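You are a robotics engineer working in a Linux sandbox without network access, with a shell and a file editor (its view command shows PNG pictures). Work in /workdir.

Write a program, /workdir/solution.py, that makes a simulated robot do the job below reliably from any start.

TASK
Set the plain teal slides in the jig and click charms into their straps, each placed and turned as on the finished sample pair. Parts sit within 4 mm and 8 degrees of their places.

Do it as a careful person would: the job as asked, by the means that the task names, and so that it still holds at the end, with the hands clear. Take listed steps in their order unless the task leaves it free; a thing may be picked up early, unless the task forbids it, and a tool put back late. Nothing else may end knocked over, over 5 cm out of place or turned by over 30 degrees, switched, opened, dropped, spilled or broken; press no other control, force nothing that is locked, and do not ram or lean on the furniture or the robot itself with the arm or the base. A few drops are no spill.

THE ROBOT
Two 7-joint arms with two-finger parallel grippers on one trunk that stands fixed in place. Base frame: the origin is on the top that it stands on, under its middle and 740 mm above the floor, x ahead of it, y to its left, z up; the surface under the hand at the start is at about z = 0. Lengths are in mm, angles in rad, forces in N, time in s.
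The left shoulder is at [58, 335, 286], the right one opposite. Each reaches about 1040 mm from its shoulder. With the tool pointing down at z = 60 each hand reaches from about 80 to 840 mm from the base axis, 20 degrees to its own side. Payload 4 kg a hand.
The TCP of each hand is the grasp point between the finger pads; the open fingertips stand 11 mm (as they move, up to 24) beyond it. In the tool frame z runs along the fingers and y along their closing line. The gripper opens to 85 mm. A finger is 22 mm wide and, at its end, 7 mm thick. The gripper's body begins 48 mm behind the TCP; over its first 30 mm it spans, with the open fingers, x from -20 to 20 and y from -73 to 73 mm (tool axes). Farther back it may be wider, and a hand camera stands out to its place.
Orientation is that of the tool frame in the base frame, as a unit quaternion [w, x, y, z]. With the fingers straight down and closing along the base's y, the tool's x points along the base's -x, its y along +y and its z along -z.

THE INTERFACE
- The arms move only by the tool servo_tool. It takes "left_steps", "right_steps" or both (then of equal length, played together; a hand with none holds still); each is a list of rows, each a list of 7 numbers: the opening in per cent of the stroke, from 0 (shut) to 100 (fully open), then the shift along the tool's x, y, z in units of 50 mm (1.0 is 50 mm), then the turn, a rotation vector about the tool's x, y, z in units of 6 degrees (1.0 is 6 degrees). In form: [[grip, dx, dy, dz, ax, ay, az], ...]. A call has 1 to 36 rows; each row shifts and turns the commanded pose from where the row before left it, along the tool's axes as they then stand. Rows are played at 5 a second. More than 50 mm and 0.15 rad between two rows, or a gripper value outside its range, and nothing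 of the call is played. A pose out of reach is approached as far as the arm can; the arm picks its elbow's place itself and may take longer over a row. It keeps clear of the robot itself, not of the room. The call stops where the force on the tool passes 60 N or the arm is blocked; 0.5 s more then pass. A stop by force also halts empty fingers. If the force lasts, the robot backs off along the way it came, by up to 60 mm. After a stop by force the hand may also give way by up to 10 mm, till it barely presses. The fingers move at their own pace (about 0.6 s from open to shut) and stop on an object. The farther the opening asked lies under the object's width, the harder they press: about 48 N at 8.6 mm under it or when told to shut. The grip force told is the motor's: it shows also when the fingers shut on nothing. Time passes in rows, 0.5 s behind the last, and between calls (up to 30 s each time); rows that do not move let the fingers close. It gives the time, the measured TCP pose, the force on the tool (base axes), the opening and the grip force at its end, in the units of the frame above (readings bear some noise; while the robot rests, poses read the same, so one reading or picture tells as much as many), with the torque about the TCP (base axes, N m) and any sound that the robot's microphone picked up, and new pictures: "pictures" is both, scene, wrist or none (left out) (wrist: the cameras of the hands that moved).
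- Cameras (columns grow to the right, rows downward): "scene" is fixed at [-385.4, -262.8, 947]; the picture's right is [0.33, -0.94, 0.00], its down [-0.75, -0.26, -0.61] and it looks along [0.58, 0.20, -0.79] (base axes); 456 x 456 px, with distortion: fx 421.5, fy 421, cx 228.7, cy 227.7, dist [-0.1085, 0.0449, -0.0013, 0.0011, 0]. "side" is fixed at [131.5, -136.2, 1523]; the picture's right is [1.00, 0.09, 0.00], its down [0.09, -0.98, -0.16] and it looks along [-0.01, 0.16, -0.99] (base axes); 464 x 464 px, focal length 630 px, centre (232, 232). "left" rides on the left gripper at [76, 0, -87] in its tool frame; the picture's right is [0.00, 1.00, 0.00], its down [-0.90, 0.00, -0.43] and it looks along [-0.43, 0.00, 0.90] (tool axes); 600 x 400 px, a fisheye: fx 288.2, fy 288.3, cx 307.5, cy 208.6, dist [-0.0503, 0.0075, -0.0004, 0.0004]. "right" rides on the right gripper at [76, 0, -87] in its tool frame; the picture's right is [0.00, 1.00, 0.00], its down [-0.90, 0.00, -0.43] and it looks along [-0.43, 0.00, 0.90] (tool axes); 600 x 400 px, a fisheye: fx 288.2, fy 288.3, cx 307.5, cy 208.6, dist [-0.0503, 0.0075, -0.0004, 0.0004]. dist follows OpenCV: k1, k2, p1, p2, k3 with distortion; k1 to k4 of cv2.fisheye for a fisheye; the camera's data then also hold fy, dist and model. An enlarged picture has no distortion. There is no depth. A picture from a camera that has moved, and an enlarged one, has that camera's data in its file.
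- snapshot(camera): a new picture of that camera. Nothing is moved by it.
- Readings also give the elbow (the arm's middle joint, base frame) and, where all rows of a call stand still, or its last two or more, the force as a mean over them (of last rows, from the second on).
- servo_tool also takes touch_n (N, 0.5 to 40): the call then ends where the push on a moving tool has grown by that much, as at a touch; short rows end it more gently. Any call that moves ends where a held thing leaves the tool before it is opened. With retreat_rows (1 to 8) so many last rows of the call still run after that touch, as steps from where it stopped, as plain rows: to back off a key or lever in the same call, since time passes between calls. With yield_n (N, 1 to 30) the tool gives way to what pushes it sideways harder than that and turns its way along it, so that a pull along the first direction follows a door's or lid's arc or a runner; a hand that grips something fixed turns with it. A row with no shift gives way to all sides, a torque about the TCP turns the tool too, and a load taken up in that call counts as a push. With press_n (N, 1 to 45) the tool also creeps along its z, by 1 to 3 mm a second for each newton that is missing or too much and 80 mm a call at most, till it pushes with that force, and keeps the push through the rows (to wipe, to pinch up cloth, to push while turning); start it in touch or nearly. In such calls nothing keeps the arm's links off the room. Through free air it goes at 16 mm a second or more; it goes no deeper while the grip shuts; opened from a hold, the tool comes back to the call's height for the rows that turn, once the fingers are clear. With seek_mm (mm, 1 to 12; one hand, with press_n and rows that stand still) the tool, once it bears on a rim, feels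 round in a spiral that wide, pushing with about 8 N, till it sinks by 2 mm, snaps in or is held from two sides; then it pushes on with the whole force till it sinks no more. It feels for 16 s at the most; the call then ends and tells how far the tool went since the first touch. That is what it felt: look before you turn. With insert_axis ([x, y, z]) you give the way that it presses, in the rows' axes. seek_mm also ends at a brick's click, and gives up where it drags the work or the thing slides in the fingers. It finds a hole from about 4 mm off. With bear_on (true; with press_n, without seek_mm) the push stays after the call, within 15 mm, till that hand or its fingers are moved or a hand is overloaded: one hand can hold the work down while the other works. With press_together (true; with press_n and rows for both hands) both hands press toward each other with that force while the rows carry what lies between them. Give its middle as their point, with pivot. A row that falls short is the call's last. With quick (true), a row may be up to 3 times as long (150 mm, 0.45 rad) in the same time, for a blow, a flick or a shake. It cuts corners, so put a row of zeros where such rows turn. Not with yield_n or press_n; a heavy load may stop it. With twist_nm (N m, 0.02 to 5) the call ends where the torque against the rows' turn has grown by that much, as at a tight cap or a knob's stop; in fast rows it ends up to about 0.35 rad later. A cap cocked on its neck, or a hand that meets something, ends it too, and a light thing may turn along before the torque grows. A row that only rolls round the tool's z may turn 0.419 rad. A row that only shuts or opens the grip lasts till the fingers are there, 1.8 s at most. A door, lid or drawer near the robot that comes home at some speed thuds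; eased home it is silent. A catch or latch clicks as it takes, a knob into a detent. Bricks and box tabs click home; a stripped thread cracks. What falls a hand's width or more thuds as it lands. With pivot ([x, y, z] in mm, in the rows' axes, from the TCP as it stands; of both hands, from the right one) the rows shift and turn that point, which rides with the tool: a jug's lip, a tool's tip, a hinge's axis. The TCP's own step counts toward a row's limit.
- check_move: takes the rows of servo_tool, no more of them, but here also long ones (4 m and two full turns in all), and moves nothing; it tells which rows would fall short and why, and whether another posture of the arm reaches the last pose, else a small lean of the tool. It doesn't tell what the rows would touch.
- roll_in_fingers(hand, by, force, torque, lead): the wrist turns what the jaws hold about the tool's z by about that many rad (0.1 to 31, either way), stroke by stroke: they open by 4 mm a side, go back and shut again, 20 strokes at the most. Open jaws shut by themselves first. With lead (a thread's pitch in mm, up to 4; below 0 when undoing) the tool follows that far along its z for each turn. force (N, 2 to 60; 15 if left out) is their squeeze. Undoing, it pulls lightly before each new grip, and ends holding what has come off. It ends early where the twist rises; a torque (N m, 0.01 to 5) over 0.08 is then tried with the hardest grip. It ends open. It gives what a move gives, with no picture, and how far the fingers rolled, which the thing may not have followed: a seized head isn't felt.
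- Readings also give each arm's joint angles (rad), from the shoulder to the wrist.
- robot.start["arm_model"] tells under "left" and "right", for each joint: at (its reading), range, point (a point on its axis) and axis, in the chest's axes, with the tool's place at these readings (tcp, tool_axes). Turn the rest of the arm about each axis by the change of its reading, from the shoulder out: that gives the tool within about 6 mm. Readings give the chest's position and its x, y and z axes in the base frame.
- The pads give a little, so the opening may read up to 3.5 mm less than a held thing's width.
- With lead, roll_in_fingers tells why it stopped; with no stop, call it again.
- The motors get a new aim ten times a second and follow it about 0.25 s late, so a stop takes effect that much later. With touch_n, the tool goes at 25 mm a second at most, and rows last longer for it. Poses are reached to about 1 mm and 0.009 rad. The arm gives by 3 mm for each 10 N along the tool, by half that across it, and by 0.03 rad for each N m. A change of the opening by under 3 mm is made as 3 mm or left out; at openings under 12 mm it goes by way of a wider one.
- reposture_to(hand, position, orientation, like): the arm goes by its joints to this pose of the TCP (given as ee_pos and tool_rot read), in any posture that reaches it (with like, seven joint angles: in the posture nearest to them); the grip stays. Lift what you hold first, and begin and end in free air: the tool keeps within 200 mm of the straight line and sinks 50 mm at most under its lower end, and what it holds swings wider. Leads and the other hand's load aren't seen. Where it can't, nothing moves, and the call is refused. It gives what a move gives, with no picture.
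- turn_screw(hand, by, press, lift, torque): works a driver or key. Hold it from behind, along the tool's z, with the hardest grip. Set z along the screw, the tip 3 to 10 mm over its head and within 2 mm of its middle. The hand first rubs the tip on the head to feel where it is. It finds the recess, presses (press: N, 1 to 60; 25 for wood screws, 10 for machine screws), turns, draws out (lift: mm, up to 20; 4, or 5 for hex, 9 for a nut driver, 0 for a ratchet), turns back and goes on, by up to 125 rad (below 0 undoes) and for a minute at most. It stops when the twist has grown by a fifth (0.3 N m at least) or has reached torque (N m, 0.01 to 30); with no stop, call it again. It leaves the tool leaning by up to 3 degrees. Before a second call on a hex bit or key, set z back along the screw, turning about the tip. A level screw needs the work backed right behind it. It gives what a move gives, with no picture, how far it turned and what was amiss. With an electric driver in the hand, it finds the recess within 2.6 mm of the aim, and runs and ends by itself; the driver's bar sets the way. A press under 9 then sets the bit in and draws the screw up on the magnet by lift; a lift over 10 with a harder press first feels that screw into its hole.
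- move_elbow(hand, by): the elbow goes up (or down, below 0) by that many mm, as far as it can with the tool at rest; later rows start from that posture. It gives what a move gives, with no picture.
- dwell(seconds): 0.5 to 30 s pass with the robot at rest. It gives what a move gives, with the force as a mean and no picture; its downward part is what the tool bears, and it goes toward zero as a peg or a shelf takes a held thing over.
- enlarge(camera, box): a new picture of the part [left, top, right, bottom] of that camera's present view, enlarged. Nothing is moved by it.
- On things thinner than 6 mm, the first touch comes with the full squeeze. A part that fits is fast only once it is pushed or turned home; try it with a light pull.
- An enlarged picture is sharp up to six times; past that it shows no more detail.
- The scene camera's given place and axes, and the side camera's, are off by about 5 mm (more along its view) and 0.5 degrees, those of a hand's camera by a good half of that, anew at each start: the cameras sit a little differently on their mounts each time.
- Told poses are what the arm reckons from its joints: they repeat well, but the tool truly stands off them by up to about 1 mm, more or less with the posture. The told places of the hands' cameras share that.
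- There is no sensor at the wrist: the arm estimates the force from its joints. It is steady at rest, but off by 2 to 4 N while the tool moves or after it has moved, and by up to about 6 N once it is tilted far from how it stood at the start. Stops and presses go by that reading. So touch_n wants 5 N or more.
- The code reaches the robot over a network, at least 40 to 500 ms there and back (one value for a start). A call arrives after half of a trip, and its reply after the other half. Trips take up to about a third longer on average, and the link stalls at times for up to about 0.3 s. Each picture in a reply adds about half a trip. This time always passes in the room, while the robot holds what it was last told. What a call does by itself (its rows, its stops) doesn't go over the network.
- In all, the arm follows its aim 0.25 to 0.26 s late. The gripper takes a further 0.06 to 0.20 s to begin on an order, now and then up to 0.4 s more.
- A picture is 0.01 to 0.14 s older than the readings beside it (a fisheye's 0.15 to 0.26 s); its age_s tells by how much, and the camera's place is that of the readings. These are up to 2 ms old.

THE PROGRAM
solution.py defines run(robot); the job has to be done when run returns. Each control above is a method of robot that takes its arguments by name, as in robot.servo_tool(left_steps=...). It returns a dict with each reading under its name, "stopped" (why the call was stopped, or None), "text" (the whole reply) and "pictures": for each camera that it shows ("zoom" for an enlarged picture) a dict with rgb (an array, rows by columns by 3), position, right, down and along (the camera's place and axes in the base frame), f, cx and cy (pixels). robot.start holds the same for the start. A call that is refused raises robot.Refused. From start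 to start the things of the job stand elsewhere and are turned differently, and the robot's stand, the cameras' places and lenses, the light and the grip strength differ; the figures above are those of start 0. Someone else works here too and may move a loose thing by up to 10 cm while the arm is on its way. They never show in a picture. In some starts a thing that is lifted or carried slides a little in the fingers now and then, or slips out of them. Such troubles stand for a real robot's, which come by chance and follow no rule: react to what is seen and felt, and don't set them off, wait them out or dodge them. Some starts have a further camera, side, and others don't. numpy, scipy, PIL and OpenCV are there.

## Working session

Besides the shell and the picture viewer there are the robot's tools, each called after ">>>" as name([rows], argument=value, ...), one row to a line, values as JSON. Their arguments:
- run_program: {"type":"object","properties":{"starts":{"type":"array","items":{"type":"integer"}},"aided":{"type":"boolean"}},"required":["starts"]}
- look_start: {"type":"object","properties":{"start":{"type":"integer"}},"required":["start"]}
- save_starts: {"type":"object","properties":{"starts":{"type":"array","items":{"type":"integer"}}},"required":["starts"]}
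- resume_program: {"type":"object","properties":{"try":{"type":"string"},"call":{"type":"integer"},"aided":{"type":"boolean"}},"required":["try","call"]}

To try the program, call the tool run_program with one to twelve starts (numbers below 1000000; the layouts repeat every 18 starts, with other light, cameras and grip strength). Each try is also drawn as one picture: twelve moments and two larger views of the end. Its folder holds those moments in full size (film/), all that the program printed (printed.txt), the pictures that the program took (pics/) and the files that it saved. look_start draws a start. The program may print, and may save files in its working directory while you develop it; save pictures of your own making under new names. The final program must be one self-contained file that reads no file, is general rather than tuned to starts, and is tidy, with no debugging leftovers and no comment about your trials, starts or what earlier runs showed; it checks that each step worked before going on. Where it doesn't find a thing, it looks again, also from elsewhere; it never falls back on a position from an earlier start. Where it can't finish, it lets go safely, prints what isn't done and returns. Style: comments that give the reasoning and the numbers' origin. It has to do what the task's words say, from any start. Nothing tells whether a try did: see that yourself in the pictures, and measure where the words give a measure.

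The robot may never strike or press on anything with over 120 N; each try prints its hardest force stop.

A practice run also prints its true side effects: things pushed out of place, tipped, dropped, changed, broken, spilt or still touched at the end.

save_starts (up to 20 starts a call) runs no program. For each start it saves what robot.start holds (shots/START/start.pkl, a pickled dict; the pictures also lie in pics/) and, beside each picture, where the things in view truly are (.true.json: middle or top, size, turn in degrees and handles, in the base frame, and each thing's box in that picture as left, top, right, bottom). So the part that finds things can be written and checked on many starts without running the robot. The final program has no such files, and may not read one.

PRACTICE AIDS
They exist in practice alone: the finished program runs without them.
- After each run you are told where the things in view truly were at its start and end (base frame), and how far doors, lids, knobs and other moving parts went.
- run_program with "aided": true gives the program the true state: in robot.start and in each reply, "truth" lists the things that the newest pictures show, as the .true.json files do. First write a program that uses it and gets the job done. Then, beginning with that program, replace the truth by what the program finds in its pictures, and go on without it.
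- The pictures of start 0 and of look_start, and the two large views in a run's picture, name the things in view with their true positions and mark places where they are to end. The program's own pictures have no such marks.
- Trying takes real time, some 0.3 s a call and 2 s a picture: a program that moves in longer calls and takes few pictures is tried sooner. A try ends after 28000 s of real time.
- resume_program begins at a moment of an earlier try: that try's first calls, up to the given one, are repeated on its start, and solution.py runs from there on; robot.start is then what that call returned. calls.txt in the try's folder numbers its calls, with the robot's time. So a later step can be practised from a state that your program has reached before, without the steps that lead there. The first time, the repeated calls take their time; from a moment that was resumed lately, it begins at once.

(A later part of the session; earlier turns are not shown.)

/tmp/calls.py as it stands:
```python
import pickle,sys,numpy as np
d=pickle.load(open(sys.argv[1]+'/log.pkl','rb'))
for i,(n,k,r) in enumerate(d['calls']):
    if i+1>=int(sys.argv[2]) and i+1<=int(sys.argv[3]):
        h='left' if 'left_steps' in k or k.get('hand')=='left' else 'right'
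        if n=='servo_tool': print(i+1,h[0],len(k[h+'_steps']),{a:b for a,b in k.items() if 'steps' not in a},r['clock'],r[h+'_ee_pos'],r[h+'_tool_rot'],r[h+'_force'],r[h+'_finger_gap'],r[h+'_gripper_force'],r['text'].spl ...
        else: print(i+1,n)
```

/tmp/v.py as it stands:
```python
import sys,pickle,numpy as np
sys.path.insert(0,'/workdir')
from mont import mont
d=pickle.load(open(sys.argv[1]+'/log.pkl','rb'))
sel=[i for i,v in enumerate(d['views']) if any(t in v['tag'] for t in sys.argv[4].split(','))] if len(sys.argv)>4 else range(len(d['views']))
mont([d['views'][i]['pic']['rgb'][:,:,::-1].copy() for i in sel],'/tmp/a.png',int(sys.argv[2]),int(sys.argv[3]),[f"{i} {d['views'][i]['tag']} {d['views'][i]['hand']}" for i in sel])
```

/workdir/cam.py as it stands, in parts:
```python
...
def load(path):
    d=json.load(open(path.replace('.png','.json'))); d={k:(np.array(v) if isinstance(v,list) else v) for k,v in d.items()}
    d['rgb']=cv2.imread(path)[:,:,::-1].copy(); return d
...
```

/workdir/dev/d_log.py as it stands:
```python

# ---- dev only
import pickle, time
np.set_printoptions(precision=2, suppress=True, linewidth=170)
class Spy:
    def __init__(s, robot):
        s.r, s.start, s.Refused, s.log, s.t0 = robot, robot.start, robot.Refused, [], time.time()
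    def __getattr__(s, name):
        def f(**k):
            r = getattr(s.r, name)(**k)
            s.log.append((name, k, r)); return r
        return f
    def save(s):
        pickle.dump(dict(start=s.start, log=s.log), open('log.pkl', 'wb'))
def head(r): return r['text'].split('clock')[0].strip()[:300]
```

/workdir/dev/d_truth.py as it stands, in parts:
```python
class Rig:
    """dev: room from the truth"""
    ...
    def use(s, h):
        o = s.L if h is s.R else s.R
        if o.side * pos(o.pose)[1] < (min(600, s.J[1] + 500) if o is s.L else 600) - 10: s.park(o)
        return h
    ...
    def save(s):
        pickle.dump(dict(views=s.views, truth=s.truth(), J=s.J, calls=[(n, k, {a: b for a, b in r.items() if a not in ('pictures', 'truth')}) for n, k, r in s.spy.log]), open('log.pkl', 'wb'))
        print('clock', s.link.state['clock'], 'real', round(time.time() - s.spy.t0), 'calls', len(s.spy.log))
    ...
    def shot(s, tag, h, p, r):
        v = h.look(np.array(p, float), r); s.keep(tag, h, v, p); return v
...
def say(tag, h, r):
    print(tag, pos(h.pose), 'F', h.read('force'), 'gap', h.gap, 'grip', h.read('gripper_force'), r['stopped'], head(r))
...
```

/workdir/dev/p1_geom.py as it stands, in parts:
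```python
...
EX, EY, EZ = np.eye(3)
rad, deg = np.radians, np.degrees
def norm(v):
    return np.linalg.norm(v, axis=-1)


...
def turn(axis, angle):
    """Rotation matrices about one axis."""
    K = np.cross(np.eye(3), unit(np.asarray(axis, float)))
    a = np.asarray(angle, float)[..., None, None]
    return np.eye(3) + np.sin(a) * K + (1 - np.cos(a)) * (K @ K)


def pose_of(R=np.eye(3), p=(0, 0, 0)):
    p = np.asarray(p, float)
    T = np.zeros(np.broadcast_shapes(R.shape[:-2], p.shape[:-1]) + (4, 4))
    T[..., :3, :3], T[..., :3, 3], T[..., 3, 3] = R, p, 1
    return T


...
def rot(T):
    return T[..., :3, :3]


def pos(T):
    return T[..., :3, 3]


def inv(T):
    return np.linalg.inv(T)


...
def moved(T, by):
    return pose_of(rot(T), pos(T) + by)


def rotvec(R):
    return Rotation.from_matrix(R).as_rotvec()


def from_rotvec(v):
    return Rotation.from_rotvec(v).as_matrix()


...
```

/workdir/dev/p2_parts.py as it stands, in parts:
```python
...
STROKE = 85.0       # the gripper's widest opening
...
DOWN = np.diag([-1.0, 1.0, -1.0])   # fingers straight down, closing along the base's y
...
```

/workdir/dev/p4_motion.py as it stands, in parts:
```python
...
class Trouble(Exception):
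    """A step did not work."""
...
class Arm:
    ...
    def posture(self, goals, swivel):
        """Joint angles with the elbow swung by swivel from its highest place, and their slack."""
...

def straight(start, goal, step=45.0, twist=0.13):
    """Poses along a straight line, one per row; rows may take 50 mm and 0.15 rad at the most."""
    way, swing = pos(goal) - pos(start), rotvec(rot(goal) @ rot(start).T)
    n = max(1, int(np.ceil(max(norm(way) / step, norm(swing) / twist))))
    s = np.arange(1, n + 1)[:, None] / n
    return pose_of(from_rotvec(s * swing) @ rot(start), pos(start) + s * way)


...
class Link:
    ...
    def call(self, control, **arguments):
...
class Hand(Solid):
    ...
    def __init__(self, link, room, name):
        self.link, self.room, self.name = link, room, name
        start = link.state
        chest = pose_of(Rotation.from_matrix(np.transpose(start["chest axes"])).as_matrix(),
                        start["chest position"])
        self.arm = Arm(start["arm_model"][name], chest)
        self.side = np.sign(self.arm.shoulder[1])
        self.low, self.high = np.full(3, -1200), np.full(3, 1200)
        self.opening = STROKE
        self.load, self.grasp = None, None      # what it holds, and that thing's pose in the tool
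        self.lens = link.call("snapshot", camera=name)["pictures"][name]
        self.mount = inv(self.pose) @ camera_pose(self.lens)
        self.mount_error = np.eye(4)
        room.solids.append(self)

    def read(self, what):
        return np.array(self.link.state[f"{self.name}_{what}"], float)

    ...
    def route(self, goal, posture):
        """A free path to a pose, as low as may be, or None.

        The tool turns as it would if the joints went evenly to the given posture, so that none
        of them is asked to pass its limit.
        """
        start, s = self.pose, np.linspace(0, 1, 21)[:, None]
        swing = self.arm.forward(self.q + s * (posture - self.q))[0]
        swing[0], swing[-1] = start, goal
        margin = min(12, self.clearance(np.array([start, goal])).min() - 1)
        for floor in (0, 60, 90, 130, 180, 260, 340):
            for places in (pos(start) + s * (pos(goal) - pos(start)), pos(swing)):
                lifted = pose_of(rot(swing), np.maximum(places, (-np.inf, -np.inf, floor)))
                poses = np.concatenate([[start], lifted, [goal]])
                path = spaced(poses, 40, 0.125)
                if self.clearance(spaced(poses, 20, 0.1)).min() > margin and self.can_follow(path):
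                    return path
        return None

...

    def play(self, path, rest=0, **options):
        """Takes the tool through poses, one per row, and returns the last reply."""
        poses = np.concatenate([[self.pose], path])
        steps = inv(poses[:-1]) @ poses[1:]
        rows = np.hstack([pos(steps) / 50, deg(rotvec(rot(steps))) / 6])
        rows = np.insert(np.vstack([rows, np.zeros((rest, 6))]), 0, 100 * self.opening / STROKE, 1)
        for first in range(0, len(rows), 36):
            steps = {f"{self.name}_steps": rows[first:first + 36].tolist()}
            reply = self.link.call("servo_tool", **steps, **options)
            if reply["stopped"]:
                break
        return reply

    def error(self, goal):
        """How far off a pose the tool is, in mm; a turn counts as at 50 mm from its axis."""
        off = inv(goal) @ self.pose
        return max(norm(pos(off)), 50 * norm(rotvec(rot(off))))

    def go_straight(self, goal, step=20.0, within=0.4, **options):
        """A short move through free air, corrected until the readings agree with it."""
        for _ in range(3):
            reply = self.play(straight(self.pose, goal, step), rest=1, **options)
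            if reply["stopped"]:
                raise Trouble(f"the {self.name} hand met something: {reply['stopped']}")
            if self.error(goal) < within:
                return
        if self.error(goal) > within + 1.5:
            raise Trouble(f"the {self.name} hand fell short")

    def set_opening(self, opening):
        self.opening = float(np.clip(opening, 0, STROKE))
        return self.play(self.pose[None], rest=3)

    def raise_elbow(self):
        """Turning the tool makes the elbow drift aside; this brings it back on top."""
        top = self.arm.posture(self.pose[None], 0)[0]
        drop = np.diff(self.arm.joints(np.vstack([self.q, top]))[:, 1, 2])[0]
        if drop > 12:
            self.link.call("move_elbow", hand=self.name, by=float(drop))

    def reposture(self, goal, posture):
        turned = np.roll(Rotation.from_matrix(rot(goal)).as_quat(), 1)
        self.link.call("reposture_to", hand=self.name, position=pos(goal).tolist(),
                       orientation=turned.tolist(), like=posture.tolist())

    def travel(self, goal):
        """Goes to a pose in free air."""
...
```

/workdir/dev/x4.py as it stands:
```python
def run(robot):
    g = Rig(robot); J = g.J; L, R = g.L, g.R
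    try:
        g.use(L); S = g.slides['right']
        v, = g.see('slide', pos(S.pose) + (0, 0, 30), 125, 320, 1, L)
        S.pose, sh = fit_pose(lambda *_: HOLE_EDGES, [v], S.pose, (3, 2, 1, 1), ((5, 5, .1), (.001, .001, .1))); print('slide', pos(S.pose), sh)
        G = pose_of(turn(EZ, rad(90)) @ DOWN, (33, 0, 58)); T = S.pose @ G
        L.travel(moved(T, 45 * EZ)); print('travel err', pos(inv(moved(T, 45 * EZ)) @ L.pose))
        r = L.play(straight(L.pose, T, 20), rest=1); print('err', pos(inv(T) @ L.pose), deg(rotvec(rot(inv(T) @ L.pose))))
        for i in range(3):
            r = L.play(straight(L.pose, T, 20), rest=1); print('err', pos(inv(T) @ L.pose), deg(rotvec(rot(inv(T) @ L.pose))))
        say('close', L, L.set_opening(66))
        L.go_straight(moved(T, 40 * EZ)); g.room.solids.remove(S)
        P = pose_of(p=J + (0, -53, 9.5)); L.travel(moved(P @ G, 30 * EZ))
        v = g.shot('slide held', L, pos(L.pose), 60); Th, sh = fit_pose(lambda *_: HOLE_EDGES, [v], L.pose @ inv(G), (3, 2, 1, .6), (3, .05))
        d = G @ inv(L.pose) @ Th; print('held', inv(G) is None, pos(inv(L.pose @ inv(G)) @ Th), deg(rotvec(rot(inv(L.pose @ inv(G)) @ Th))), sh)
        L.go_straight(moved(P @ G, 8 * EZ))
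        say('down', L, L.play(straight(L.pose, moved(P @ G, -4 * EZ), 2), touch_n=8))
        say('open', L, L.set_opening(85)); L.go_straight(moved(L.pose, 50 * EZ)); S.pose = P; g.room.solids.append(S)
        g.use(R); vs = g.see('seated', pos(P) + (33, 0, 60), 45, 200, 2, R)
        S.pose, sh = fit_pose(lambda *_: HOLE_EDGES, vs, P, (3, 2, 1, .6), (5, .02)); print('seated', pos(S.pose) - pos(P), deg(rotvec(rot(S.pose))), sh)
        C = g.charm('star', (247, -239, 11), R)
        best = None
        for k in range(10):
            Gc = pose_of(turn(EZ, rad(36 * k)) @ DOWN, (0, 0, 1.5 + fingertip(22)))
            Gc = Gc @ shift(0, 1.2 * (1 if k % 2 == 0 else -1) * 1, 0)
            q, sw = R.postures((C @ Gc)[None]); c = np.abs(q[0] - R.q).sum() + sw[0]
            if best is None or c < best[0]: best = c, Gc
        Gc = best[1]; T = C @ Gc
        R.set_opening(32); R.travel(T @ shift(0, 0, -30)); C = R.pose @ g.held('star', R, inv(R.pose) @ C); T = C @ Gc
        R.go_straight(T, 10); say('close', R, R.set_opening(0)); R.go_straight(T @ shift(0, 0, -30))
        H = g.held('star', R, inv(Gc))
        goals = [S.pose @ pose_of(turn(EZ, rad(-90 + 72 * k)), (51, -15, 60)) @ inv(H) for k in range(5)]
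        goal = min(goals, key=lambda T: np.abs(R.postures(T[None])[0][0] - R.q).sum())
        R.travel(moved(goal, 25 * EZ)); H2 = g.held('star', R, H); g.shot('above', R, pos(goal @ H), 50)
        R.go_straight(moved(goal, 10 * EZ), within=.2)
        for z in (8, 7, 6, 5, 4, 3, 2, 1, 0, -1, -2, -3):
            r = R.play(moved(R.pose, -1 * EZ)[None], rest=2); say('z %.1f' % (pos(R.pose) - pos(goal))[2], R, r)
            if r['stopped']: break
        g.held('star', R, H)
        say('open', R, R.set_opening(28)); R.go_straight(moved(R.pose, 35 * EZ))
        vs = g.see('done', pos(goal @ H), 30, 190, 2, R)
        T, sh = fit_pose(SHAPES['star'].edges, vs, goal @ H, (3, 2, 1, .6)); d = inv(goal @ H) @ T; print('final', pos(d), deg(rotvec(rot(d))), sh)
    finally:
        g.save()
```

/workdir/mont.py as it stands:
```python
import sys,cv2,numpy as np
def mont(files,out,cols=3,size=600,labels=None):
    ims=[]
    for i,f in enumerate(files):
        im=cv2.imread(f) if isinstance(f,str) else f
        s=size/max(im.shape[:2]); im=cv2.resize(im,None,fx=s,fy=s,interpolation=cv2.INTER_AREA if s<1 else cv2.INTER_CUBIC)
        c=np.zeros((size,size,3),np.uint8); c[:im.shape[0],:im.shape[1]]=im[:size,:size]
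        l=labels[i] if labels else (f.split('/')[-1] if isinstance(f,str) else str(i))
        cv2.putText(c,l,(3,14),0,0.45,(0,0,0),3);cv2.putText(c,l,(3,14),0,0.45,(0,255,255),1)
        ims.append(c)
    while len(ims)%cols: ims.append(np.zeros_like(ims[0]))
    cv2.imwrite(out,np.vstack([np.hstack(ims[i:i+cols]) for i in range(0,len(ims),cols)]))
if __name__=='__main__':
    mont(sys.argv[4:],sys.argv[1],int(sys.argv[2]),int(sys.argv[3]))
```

View /workdir/runs/008_start0/film.png

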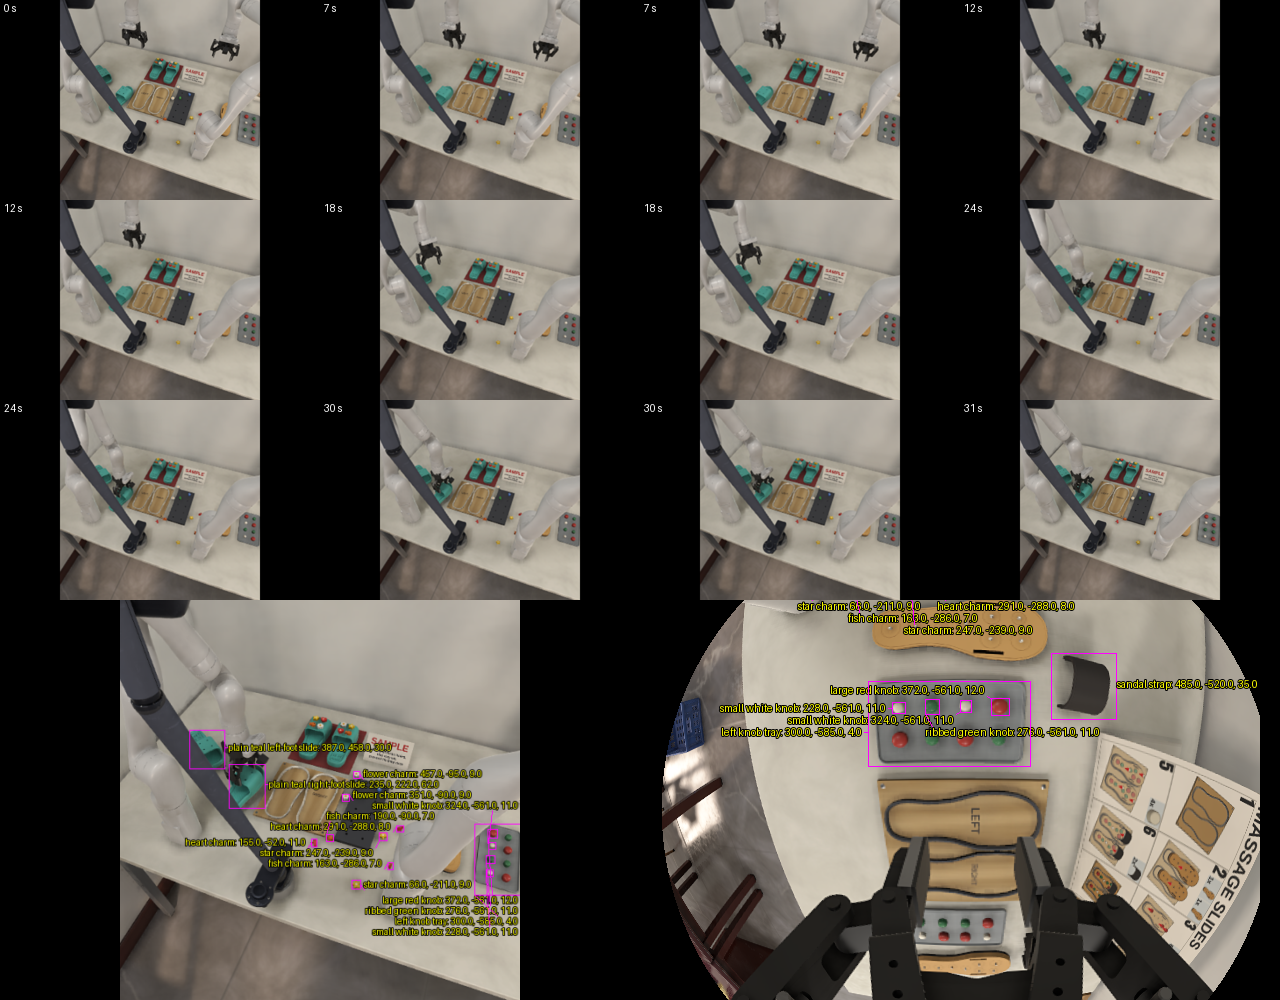

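```bash
cd /workdir && cat > dev/x5.py <<'EOF'
def run(robot):
    g = Rig(robot); J = g.J; L, R = g.L, g.R
    try:
        g.use(L); L.travel(pose_of(turn(EZ, 1) @ DOWN, (350, 100, 150)))
        def seq(tag, d, n=6, rest=1, alt=False, **o):
            T0 = L.pose; out = []; tot = np.zeros(3); ang = []
            for i in range(n):
                dd = np.array(d, float) * (-1 if alt and i % 2 else 1); tot += dd
                g.link.call('servo_tool', left_steps=[[50, *(dd / 50), 0, 0, 0]] + [[50, 0, 0, 0, 0, 0, 0]] * rest, **o)
                e = inv(T0) @ L.pose; out.append(pos(e) - tot); ang.append(deg(norm(rotvec(rot(e)))))
            print(tag, ' '.join(str(x.round(1)) for x in out), np.round(ang, 1))
        seq('still', (0, 0, 0)); seq('0.1', (.1, 0, 0)); seq('0.3', (0.3, 0, 0)); seq('1z', (0, 0, 1)); seq('1alt', (1, 0, 0), alt=True); seq('5', (0, 0, 5), alt=True)
        seq('5 rest6', (0, 0, 5), alt=True, rest=6); seq('30', (0, 0, 30), alt=True); seq('5 touch', (0, 0, 5), alt=True, touch_n=20); seq('5 rest0', (0, 0, 5), alt=True, rest=0)
        for i in range(3): g.link.call('dwell', seconds=1); print(pos(L.pose))
    finally:
        g.save()
EOF
dev/mk.sh p1_geom.py p2_parts.py p3_vision.py p4_motion.py d_log.py d_truth.py x5.py
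```

```text
(no output)
```

>>> run_program(starts=[0], aided=true)

```text
start 0: the program ran to its end; ended at 103 s after 71 calls; force stops 0; side effects: none; picture: runs/009_start0/film.png
truly, at the start (base frame, mm): plain teal left-foot slide middle [387.0, 458.0, 30.0], turned 146.0 degrees; plain teal right-foot slide middle [234.0, 222.0, 30.0], turned -100.0 degrees; star charm middle [66.0, -211.0, 9.0], turned -134.0 degrees; heart charm middle [291.0, -288.0, 8.0], turned -41.0 degrees; fish charm middle [163.0, -286.0, 7.0], turned -37.0 degrees; flower charm middle [457.0, -95.0, 9.0], turned 46.0 degrees; flower charm middle [351.0, -90.0, 9.0], turned -42.0 degrees; star charm middle [247.0, -239.0, 9.0], turned -37.0 degrees; heart charm middle [155.0, -52.0, 11.0], turned -153.0 degrees; fish charm middle [190.0, -90.0, 7.0], turned -72.0 degrees; sample sign middle [584.0, -175.0, 46.0], turned -90.0 degrees; cloud charm middle [415.0, -186.0, 15.0], turned -150.0 degrees; sandal strap middle [485.0, -520.0, 35.0], turned -95.0 degrees; finished left-foot sample middle [575.0, 98.0, 38.0], turned -90.0 degrees; leaf charm middle [365.0, -135.0, 15.0], turned -75.0 degrees; left-foot massage sole middle [315.0, -445.0, 15.0], turned -92.0 degrees
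truly, at the end (base frame, mm): plain teal left-foot slide middle [387.0, 458.0, 30.0], turned 146.0 degrees; plain teal right-foot slide middle [234.0, 222.0, 30.0], turned -100.0 degrees; star charm middle [66.0, -211.0, 9.0], turned -134.0 degrees; heart charm middle [291.0, -288.0, 8.0], turned -41.0 degrees; fish charm middle [163.0, -286.0, 7.0], turned -37.0 degrees; flower charm middle [457.0, -95.0, 9.0], turned 46.0 degrees; flower charm middle [351.0, -90.0, 9.0], turned -42.0 degrees; star charm middle [247.0, -239.0, 9.0], turned -37.0 degrees; heart charm middle [155.0, -52.0, 11.0], turned -153.0 degrees; fish charm middle [190.0, -90.0, 7.0], turned -72.0 degrees; finished left-foot sample middle [575.0, 98.0, 38.0], turned -90.0 degrees; leaf charm middle [365.0, -135.0, 15.0], turned -75.0 degrees; finished right-foot sample middle [575.0, -8.0, 38.0], turned -90.0 degrees; charm rack middle [315.0, -160.0, 7.0], turned -90.0 degrees; cloud charm middle [415.0, -186.0, 15.0], turned -150.0 degrees; small white knob middle [324.0, -561.0, 11.0], turned -90.0 degrees
cal [1.0, 1.0] [array([-1.67, -0.13,  4.08]), array([-2.67,  0.65, -3.44])]
still [-0.   0.1 -0.1] [-0.   0.1 -0.1] [-0.   0.1 -0.1] [-0.   0.1 -0.1] [-0.   0.1 -0.1] [-0.   0.1 -0.1] [0. 0. 0. 0. 0. 0.]
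0.1 [-0.1  0.   0. ] [-0.2  0.   0. ] [-0.3  0.   0. ] [-0.4  0.   0. ] [-0.5  0.   0. ] [-0.6  0.   0. ] [0. 0. 0. 0. 0. 0.]
0.3 [ 1.1 -0.6 -0.1] [ 0.8 -0.6 -0.1] [ 0.5 -0.6 -0.1] [ 0.2 -0.6 -0.1] [-0.1 -0.6 -0.1] [ 0.9 -0.7 -0.1] [0. 0. 0. 0. 0. 0.]
1z [0.1 0.3 0.3] [0.  0.  0.3] [0.2 0.2 0.3] [0.1 0.3 0.3] [0.  0.2 0.2] [0.2 0.1 0.2] [0. 0. 0. 0. 0. 0.]
1alt [-0.2  0.5  0. ] [-0.2 -0.2  0.2] [-0.2  0.7  0.1] [-0.1 -0.   0. ] [-0.3  0.6  0.1] [-0.1 -0.   0.2] [0. 0. 0. 0. 0. 0.]
5 [-0.   0.1 -0.5] [-0.4  0.1 -0.3] [-0.1  0.3  0.1] [-0.   0.1 -0.4] [-0.1 -0.  -0.4] [ 0.1 -0.3 -0.7] [0.  0.1 0.  0.1 0.  0. ]
5 rest6 [-0.7  0.6  0.2] [-0.   0.1  0.6] [-0.4  0.6  0. ] [-0.1  0.3  0.7] [0.  0.2 0.3] [-0.2  0.7  0.6] [0. 0. 0. 0. 0. 0.]
30 [-0.2  0.   0.3] [-0.  -0.2 -0.5] [ 0.3 -0.5 -0.1] [ 0.3 -0.6  0. ] [-0.3  0.2 -0.3] [-0.1 -0.1 -0.1] [0.  0.2 0.  0.2 0.  0.1]
5 touch [0.1 0.3 0.3] [-0.  -0.4 -0.5] [ 0.1 -0.  -0.1] [ 0.5 -0.5 -0.6] [ 0.2 -0.2 -0.3] [ 0.2 -0.1 -0.4] [0.1 0.  0.1 0.1 0.1 0. ]
5 rest0 [0.  0.2 0.4] [-0.7 -0.3 -0.2] [0.  0.5 0.2] [-0.8 -0.5  0.3] [-0.1 -0.2  0.6] [-0.1 -0.1 -0.2] [0.1 0.1 0.1 0.1 0.1 0. ]
[348.5  98.2 144.3]
[348.5  98.2 144.3]
[348.4  98.2 144.3]
clock 102.6 real 119 calls 71
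```

```bash
cd /workdir && python - <<'EOF'
s=open('/workdir/dev/p4_motion.py').read()
a=s.index('    def play(self'); b=s.index('    def raise_elbow')
s=s[:a]+'''    def play(self, path, rest=0, **options):
        """Takes the tool through poses, one per row, and returns the last reply.

        Rows count from the commanded pose, which isn't told.  The tool comes to rest about half
        a millimetre beside it, differently each time, so one reading corrects it only in part.
        """
        poses = np.concatenate([[self.aim], path])
        steps = inv(poses[:-1]) @ poses[1:]
        rows = np.hstack([pos(steps) / 50, deg(rotvec(rot(steps))) / 6])
        rows = np.insert(np.vstack([rows, np.zeros((rest, 6))]), 0, 100 * self.opening / STROKE, 1)
        for first in range(0, len(rows), 36):
            steps = {f"{self.name}_steps": rows[first:first + 36].tolist()}
            reply = self.link.call("servo_tool", **steps, **options)
            if reply["stopped"]:
                break
        if reply["stopped"] or "press_n" in options or self.error(path[-1]) > 3:
            self.aim = self.pose
        elif np.any(np.abs(rows[:, 1:]) > 1e-6):
            self.aim = between(path[-1], self.pose, 0.3)
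        return reply

    def error(self, goal):
        """How far off a pose the tool is, in mm; a turn counts as at 50 mm from its axis."""
        off = inv(goal) @ self.pose
        return max(norm(pos(off)), 50 * norm(rotvec(rot(off))))

    def go_straight(self, goal, step=20.0, **options):
        """A short move through free air."""
        reply = self.play(straight(self.aim, goal, step), rest=1, **options)
        if reply["stopped"] or self.error(goal) > 3:
            raise Trouble(f"the {self.name} hand fell short: {reply['stopped']}")

    def set_opening(self, opening):
        self.opening = float(np.clip(opening, 0, STROKE))
        return self.play(self.aim[None], rest=3)

'''+s[b:]
s=s.replace('''def straight(start, goal, step=45.0, twist=0.13):
    """Poses along a straight line, one per row; rows may take 50 mm and 0.15 rad at the most."""
    way, swing = pos(goal) - pos(start), rotvec(rot(goal) @ rot(start).T)
    n = max(1, int(np.ceil(max(norm(way) / step, norm(swing) / twist))))
    s = np.arange(1, n + 1)[:, None] / n
    return pose_of(from_rotvec(s * swing) @ rot(start), pos(start) + s * way)
''','''def between(start, goal, s):
    swing = from_rotvec(s * rotvec(rot(goal) @ rot(start).T))
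    return pose_of(swing @ rot(start), pos(start) + s * (pos(goal) - pos(start)))


def straight(start, goal, step):
    """Poses along a straight line, one per row; rows may take 50 mm and 0.15 rad at the most."""
    off = inv(start) @ goal
    n = max(1, int(np.ceil(max(norm(pos(off)) / step, norm(rotvec(rot(off))) / 0.1))))
    return between(start, goal, np.arange(1, n + 1)[:, None] / n)
''')
s=s.replace('''        self.opening = STROKE
''','''        self.aim, self.opening = self.pose, STROKE      # as last commanded
''')
s=s.replace('''            self.link.call("move_elbow", hand=self.name, by=float(drop))
''','''            self.link.call("move_elbow", hand=self.name, by=float(drop))
            self.aim = self.pose
''').replace('''like=posture.tolist())
''','''like=posture.tolist())
        self.aim = self.pose
''').replace("start, s = self.pose, np.linspace","start, s = self.aim, np.linspace")
open('/workdir/dev/p4_motion.py','w').write(s)
s=open('/workdir/dev/x4.py').read()
a=s.index("        r = L.play(straight(L.pose, T, 20)"); b=s.index("        L.go_straight(moved(T, 40")
s=s[:a]+"        L.go_straight(T)\n        for o in (63, 60, 55): say('close', L, L.set_opening(o))\n"+s[b:]
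s=s.replace(", within=.2","").replace("straight(L.pose","straight(L.aim").replace("r = R.play(moved(R.pose, -1 * EZ)[None], rest=2); say('z %.1f' % (pos(R.pose) - pos(goal))[2], R, r)","r = R.play(moved(goal, z * EZ)[None], rest=2); R.aim = moved(goal, z * EZ); say('z %d %.1f' % (z, (pos(R.pose) - pos(goal))[2]), R, r)").replace("-2, -3):","-2, -3, -4, -6, -8):").replace("say('open', R, R.set_opening(28))","R.go_straight(moved(R.pose, .3 * EZ)); say('open', R, R.set_opening(28))")
open('/workdir/dev/x4.py','w').write(s)
EOF
dev/mk.sh p1_geom.py p2_parts.py p3_vision.py p4_motion.py d_log.py d_truth.py x4.py
```

```text
(no output)
```

>>> run_program(starts=[0], aided=true)

```text
start 0: the program crashed; ended at 74 s after 34 calls; force stops 0; side effects: none; picture: runs/010_start0/film.png
truly, at the start (base frame, mm): plain teal left-foot slide middle [387.0, 458.0, 30.0], turned 146.0 degrees; plain teal right-foot slide middle [234.0, 222.0, 30.0], turned -100.0 degrees; star charm middle [66.0, -211.0, 9.0], turned -134.0 degrees; heart charm middle [291.0, -288.0, 8.0], turned -41.0 degrees; fish charm middle [163.0, -286.0, 7.0], turned -37.0 degrees; flower charm middle [457.0, -95.0, 9.0], turned 46.0 degrees; flower charm middle [351.0, -90.0, 9.0], turned -42.0 degrees; star charm middle [247.0, -239.0, 9.0], turned -37.0 degrees; heart charm middle [155.0, -52.0, 11.0], turned -153.0 degrees; fish charm middle [190.0, -90.0, 7.0], turned -72.0 degrees; sample sign middle [584.0, -175.0, 46.0], turned -90.0 degrees; cloud charm middle [415.0, -186.0, 15.0], turned -150.0 degrees; sandal strap middle [485.0, -520.0, 35.0], turned -95.0 degrees; finished left-foot sample middle [575.0, 98.0, 38.0], turned -90.0 degrees; leaf charm middle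 [365.0, -135.0, 15.0], turned -75.0 degrees; left-foot massage sole middle [315.0, -445.0, 15.0], turned -92.0 degrees
truly, at the end (base frame, mm): plain teal left-foot slide middle [387.0, 458.0, 30.0], turned 146.0 degrees; plain teal right-foot slide middle [311.0, -8.0, 39.0], turned -90.0 degrees; star charm middle [66.0, -211.0, 9.0], turned -134.0 degrees; heart charm middle [291.0, -288.0, 8.0], turned -41.0 degrees; fish charm middle [163.0, -286.0, 7.0], turned -37.0 degrees; flower charm middle [457.0, -95.0, 9.0], turned 46.0 degrees; flower charm middle [351.0, -90.0, 9.0], turned -42.0 degrees; star charm middle [247.0, -239.0, 9.0], turned -37.0 degrees; heart charm middle [155.0, -52.0, 11.0], turned -153.0 degrees; fish charm middle [190.0, -90.0, 7.0], turned -72.0 degrees; left-foot massage sole middle [315.0, -445.0, 15.0], turned -92.0 degrees; charm rack middle [315.0, -160.0, 7.0], turned -90.0 degrees; cloud charm middle [415.0, -186.0, 15.0], turned -150.0 degrees; leaf charm middle [365.0, -135.0, 15.0], turned -75.0 degrees; small white knob middle [324.0, -561.0, 11.0], turned -90.0 degrees; ribbed green knob middle [276.0, -561.0, 11.0], turned -90.0 degrees
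cal [1.0, 1.0] [array([-1.67, -0.13,  4.08]), array([-2.67,  0.65, -3.44])]
slide [232.23 222.13  -0.03] 1.0
travel err [0.24 0.75 0.07]
close [264.3 217.   58.8] F [-1.4  0.1  2.2] gap 63.6 grip 2.4 None 
close [264.3 217.   59.1] F [-1.   0.   2.1] gap 61.2 grip 2.9 None 
close [264.2 216.8  59.5] F [-1.4  0.4  4.9] gap 56.2 grip 5.5 None 
held False [-0.16 -0.39 -2.37] [-1.89  0.22  0.2 ] 0.11666666666666667
down [342.9  -8.   69.5] F [ 0.   0.3 -2.5] gap 56.2 grip 3.8 stopped in row 6 (left hand): the force on the tool changed by as much as was asked; the commanded pose now lies on the row's line, as far along as the tool got 
open [342.9  -8.1  69.6] F [ 0.1  0.4 -1.8] gap 85.0 grip 0.0 None 
seated [ 1.58  0.45 -1.95] [ 0.25 -0.99 -0.18] 0.9125
star at [ 246.92 -239.3     7.04] z axis [0.   0.01 1.  ] share 0.93 low -0.97
clock 73.8 real 108 calls 34
Traceback (most recent call last):
  File "solution.py", line 1017, in run
    R.set_opening(32); R.travel(T @ shift(0, 0, -30)); C = R.pose @ g.held('star', R, inv(R.pose) @ C); T = C @ Gc
                       ~~~~~~~~^^^^^^^^^^^^^^^^^^^^^^
  File "solution.py", line 826, in travel
    raise Trouble(f"the {self.name} hand can't reach a pose")
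<run_path>.Trouble: the right hand can't reach a pose
```

```bash
cd /workdir && python /tmp/v.py runs/010_start0 3 600 held,seated
```

```text
(no output)
```

View /tmp/a.png

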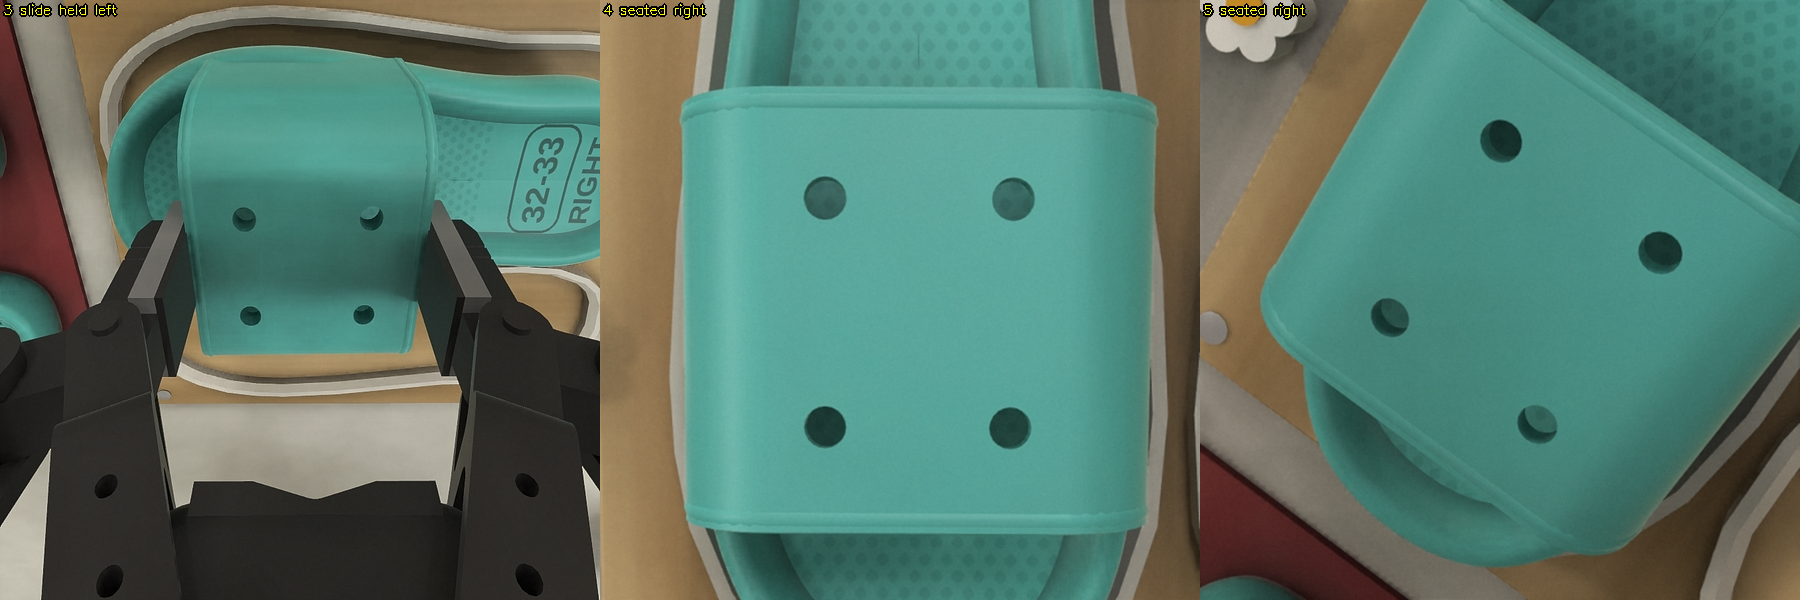

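```bash
cd /workdir && python - <<'EOF'
s=open('/workdir/dev/x4.py').read()
s=s.replace("        g.use(R); vs =","        R = L; vs =").replace("for o in (63, 60, 55)","for o in (54,)").replace("v = g.shot('slide held', L, pos(L.pose), 60)","v = g.shot('slide held', L, pos(L.pose) - 20 * EZ, 110)")
open('/workdir/dev/x4.py','w').write(s)
EOF
dev/mk.sh p1_geom.py p2_parts.py p3_vision.py p4_motion.py d_log.py d_truth.py x4.py
```

```text
(no output)
```

>>> run_program(starts=[0], aided=true)

```text
start 0: the program ran to its end; ended at 105 s after 63 calls; force stops 0; side effects: none; picture: runs/011_start0/film.png
truly, at the start (base frame, mm): plain teal left-foot slide middle [387.0, 458.0, 30.0], turned 146.0 degrees; plain teal right-foot slide middle [234.0, 222.0, 30.0], turned -100.0 degrees; star charm middle [66.0, -211.0, 9.0], turned -134.0 degrees; heart charm middle [291.0, -288.0, 8.0], turned -41.0 degrees; fish charm middle [163.0, -286.0, 7.0], turned -37.0 degrees; flower charm middle [457.0, -95.0, 9.0], turned 46.0 degrees; flower charm middle [351.0, -90.0, 9.0], turned -42.0 degrees; star charm middle [247.0, -239.0, 9.0], turned -37.0 degrees; heart charm middle [155.0, -52.0, 11.0], turned -153.0 degrees; fish charm middle [190.0, -90.0, 7.0], turned -72.0 degrees; sample sign middle [584.0, -175.0, 46.0], turned -90.0 degrees; cloud charm middle [415.0, -186.0, 15.0], turned -150.0 degrees; sandal strap middle [485.0, -520.0, 35.0], turned -95.0 degrees; finished left-foot sample middle [575.0, 98.0, 38.0], turned -90.0 degrees; leaf charm middle [365.0, -135.0, 15.0], turned -75.0 degrees; left-foot massage sole middle [315.0, -445.0, 15.0], turned -92.0 degrees
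truly, at the end (base frame, mm): plain teal left-foot slide middle [387.0, 458.0, 30.0], turned 146.0 degrees; plain teal right-foot slide middle [311.0, -8.0, 39.0], turned -90.0 degrees; star charm middle [66.0, -211.0, 9.0], turned -134.0 degrees; heart charm middle [291.0, -288.0, 8.0], turned -41.0 degrees; fish charm middle [163.0, -286.0, 7.0], turned -37.0 degrees; flower charm middle [457.0, -95.0, 9.0], turned 46.0 degrees; flower charm middle [351.0, -90.0, 9.0], turned -42.0 degrees; star charm middle [361.0, -22.0, 71.0], turned -18.0 degrees; heart charm middle [155.0, -52.0, 11.0], turned -153.0 degrees; fish charm middle [190.0, -90.0, 7.0], turned -72.0 degrees; leaf charm middle [365.0, -135.0, 15.0], turned -75.0 degrees; charm rack middle [315.0, -160.0, 7.0], turned -90.0 degrees; cloud charm middle [415.0, -186.0, 15.0], turned -150.0 degrees; finished right-foot sample middle [575.0, -8.0, 38.0], turned -90.0 degrees; sample sign middle [584.0, -175.0, 46.0], turned -90.0 degrees; finished left-foot sample middle [575.0, 98.0, 38.0], turned -90.0 degrees
cal [1.0, 1.0] [array([-1.67, -0.13,  4.08]), array([-2.67,  0.65, -3.44])]
slide [232.31 222.27  -0.03] 1.0
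travel err [ 0.75  0.33 -0.04]
close [264. 217.  60.] F [-2.3 -0.4  5.7] gap 55.8 grip 6.9 None 
held False [ 1.13 -0.34  2.73] [ 2.25 -1.02  0.73] 0.13333333333333333
down [343.2  -8.2  67. ] F [-2.2  0.9  0.3] gap 55.4 grip 4.5 stopped in row 7 (left hand): the force on the tool changed by as much as was asked; the commanded pose now lies on the row's line, as far along as the tool got 
open [343.1  -8.1  67.1] F [-1.3  0.7  1.4] gap 84.6 grip 0.0 None 
seated [-0.45 -0.27 -0.46] [-0.14  0.34 -0.01] 0.7875
star at [ 246.42 -240.02    7.29] z axis [-0.01  0.    1.  ] share 0.98 low -0.72
  held off [ 0.34 -0.12  0.38] [ 0.45  0.13 -0.08] 0.99 gap 32.4
close [ 247.1 -238.8   33.7] F [-1.4  1.   0.3] gap 21.8 grip 47.5 None 
  held off [-0.21 -0.24 -0.25] [-0.29  0.21  1.38] 0.93 gap 21.8
  held off [ 0.17  0.05 -0.72] [-0.02 -0.35 -0.17] 0.92 gap 21.8
z 8 7.0 [361.4 -21.6 101.8] F [-1.5 -1.1 -0.9] gap 21.8 grip 47.3 None 
z 7 6.1 [361.6 -21.6 100.9] F [-1.2 -0.4 -0.8] gap 21.8 grip 48.1 None 
z 6 5.1 [361.4 -21.7  99.9] F [-1.3 -0.2  0.5] gap 21.8 grip 47.4 None 
z 5 4.6 [361.8 -21.9  99.4] F [-0.8  0.7  0.1] gap 21.8 grip 48.0 None 
z 4 4.2 [361.7 -21.7  99. ] F [-0.6  1.1  0.4] gap 21.8 grip 47.6 None 
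z 3 2.9 [361.4 -21.6  97.7] F [-0.5  1.1  0.3] gap 21.8 grip 47.5 None 
z 2 2.0 [361.3 -21.7  96.8] F [-0.1  0.6  0.4] gap 21.8 grip 47.7 None 
z 1 1.4 [361.3 -21.8  96.2] F [-0.5  0.5  0.4] gap 21.8 grip 48.1 None 
z 0 1.3 [361.6 -22.2  96.1] F [-0.8  1.1  4.1] gap 21.8 grip 47.9 None 
z -1 1.3 [361.8 -22.2  96.1] F [-0.6  0.9  4.1] gap 21.8 grip 48.1 None 
z -2 1.3 [361.5 -22.2  96.1] F [-0.1  1.   5.7] gap 21.8 grip 47.8 None 
z -3 1.2 [361.7 -22.2  96. ] F [-1.2  1.   8. ] gap 21.8 grip 47.8 None 
z -4 1.2 [361.8 -22.2  96. ] F [-0.7  2.   9.6] gap 21.8 grip 47.8 None 
z -6 1.2 [361.8 -22.2  96. ] F [-1.4  2.9 13.3] gap 21.8 grip 47.8 None 
z -8 1.0 [362.  -22.   95.8] F [-2.   3.7 17.7] gap 21.8 grip 48.3 None 
  held off [-0.19 -0.15  0.27] [-0.14 -0.39 -0.11] 0.9 gap 21.8
open [361.6 -21.4  95.9] F [-1.6  0.5 -0.2] gap 27.7 grip 0.1 None 
final [-0.04 -0.21  1.19] [-0.49  0.2   0.05] 0.8770949720670391
clock 104.1 real 178 calls 63
```

```bash
cd /workdir && python -c "
import pickle;d=pickle.load(open('runs/011_start0/log.pkl','rb'))
print(set(k for c in d['calls'] for k in c[2]))
for i,c in enumerate(d['calls']):
    t=c[2]['text']
    if 'click' in t or 'sound' in t: print(i,t)
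"; python /tmp/calls.py runs/011_start0 52 58 | cut -c1-150; python /tmp/v.py runs/011_start0 4 450 held,above,done
```

```text
{'left_finger_gap', 'clock', 'left_elbow', 'right_joint angles', 'left_joint angles', '6.21 times; it has an f, cx and cy of its own', 'left_mean force', 'left_ee_pos', '3.93 times; it has an f, cx and cy of its own', 'stopped in row 7 (left hand)', "left joints allow a turn about the tool's z of", '6.14 times; it has an f, cx and cy of its own', 'left_tool_rot', 'right_elbow', 'taken', 'right_force', '2.31 times; it has an f, cx and cy of its own', 'right_gripper_force', '7.41 times; it has an f, cx and cy of its own', '7.54 times; it has an f, cx and cy of its own', 'text', 'right_finger_gap', 'chest position', 'left_force', "right joints allow a turn about the tool's z of", 'right_mean force', '6.15 times; it has an f, cx and cy of its own', 'right_tool_rot', 'left_gripper_force', '2.46 times; it has an f, cx and cy of its own', 'right_ft_torque', 'left_ft_torque', '3.05 times; it has an f, cx and cy of its own', 'right_ee_pos', '5.39 times; it has an f, cx and cy of its own', 'chest axes', '2.47 times; it has an f, cx and cy of its own', '4.50 times; it has an f, cx and cy of its own', '0.91 times; it has an f, cx and cy of its own', 'stopped', '6.30 times; it has an f, cx and cy of its own'}
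52 l 3 {} 87.9 [361.8, -22.2, 96.0] [0.001, 0.986, -0.168, -0.002] [-0.7, 2.0, 9.6] 21.8 47.8 
53 l 3 {} 89.4 [361.8, -22.2, 96.0] [0.001, 0.986, -0.168, -0.002] [-1.4, 2.9, 13.3] 21.8 47.8 
54 l 3 {} 90.8 [362.0, -22.0, 95.8] [0.001, 0.986, -0.168, -0.002] [-2.0, 3.7, 17.7] 21.8 48.3 
55 enlarge
56 l 2 {} 92.8 [361.5, -21.4, 95.9] [0.001, 0.986, -0.168, -0.002] [-1.8, 0.2, 0.4] 21.8 47.6 
57 l 4 {} 94.7 [361.6, -21.4, 95.9] [0.001, 0.986, -0.168, -0.002] [-1.6, 0.5, -0.2] 27.7 0.1 
58 l 3 {} 96.1 [361.5, -21.3, 131.0] [0.001, 0.986, -0.168, -0.002] [-1.7, 0.1, -1.8] 27.7 0.1 
```

View /tmp/a.png

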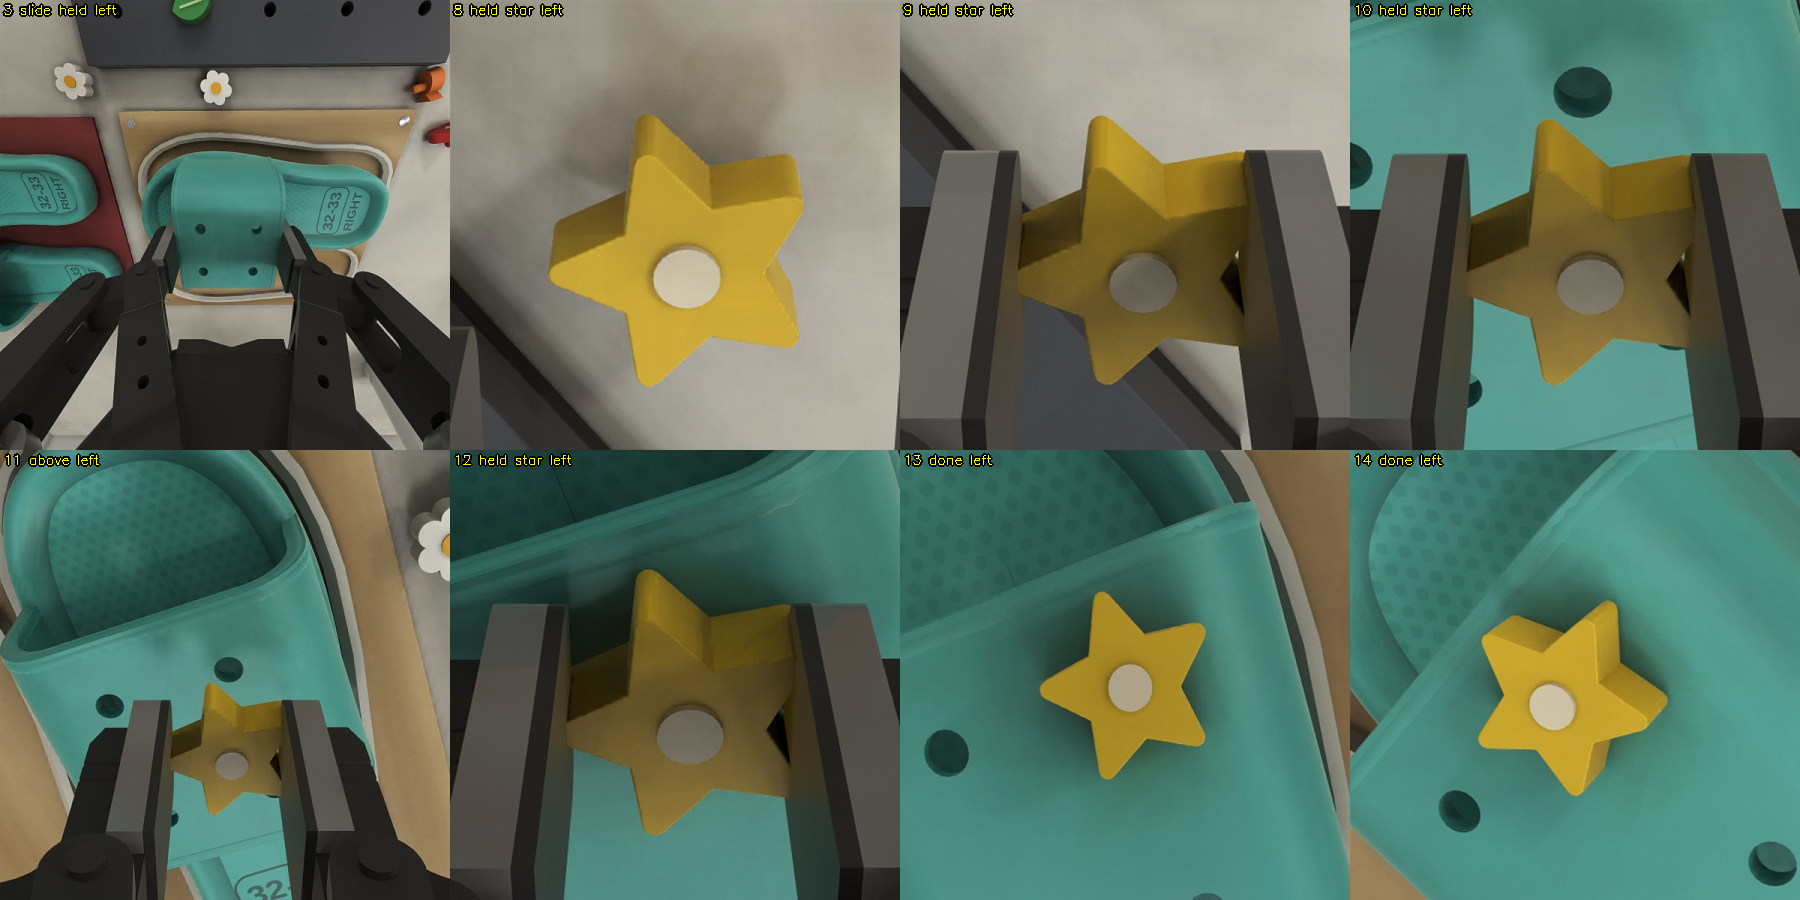

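```bash
cd /workdir && cat > solution.py <<'EOF'
def run(robot):
    for f in (15, 20, 25, 30, 35, 40, 45):
        r = robot.servo_tool(left_steps=[[0, 0, 0, 0, 0, 0, 0]] * 6, press_n=f)
        print(f, r['left_ee_pos'], r['left_force'], r['left_finger_gap'], r['stopped'], [l for l in r['text'].split('\n') if not l.startswith(('left', 'right', 'chest'))])
    r = robot.servo_tool(left_steps=[[0, 0, 0, -.02, 0, 0, 0]] * 8, touch_n=8)
    print('pull', r['left_ee_pos'], r['left_force'], r['left_finger_gap'], r['stopped'], [l for l in r['text'].split('\n') if not l.startswith(('left', 'right', 'chest'))])
    robot.servo_tool(left_steps=[[35, 0, 0, 0, 0, 0, 0]] * 4 + [[35, 0, 0, -.5, 0, 0, 0]] * 2, pictures='wrist')
EOF
```

```text
(no output)
```

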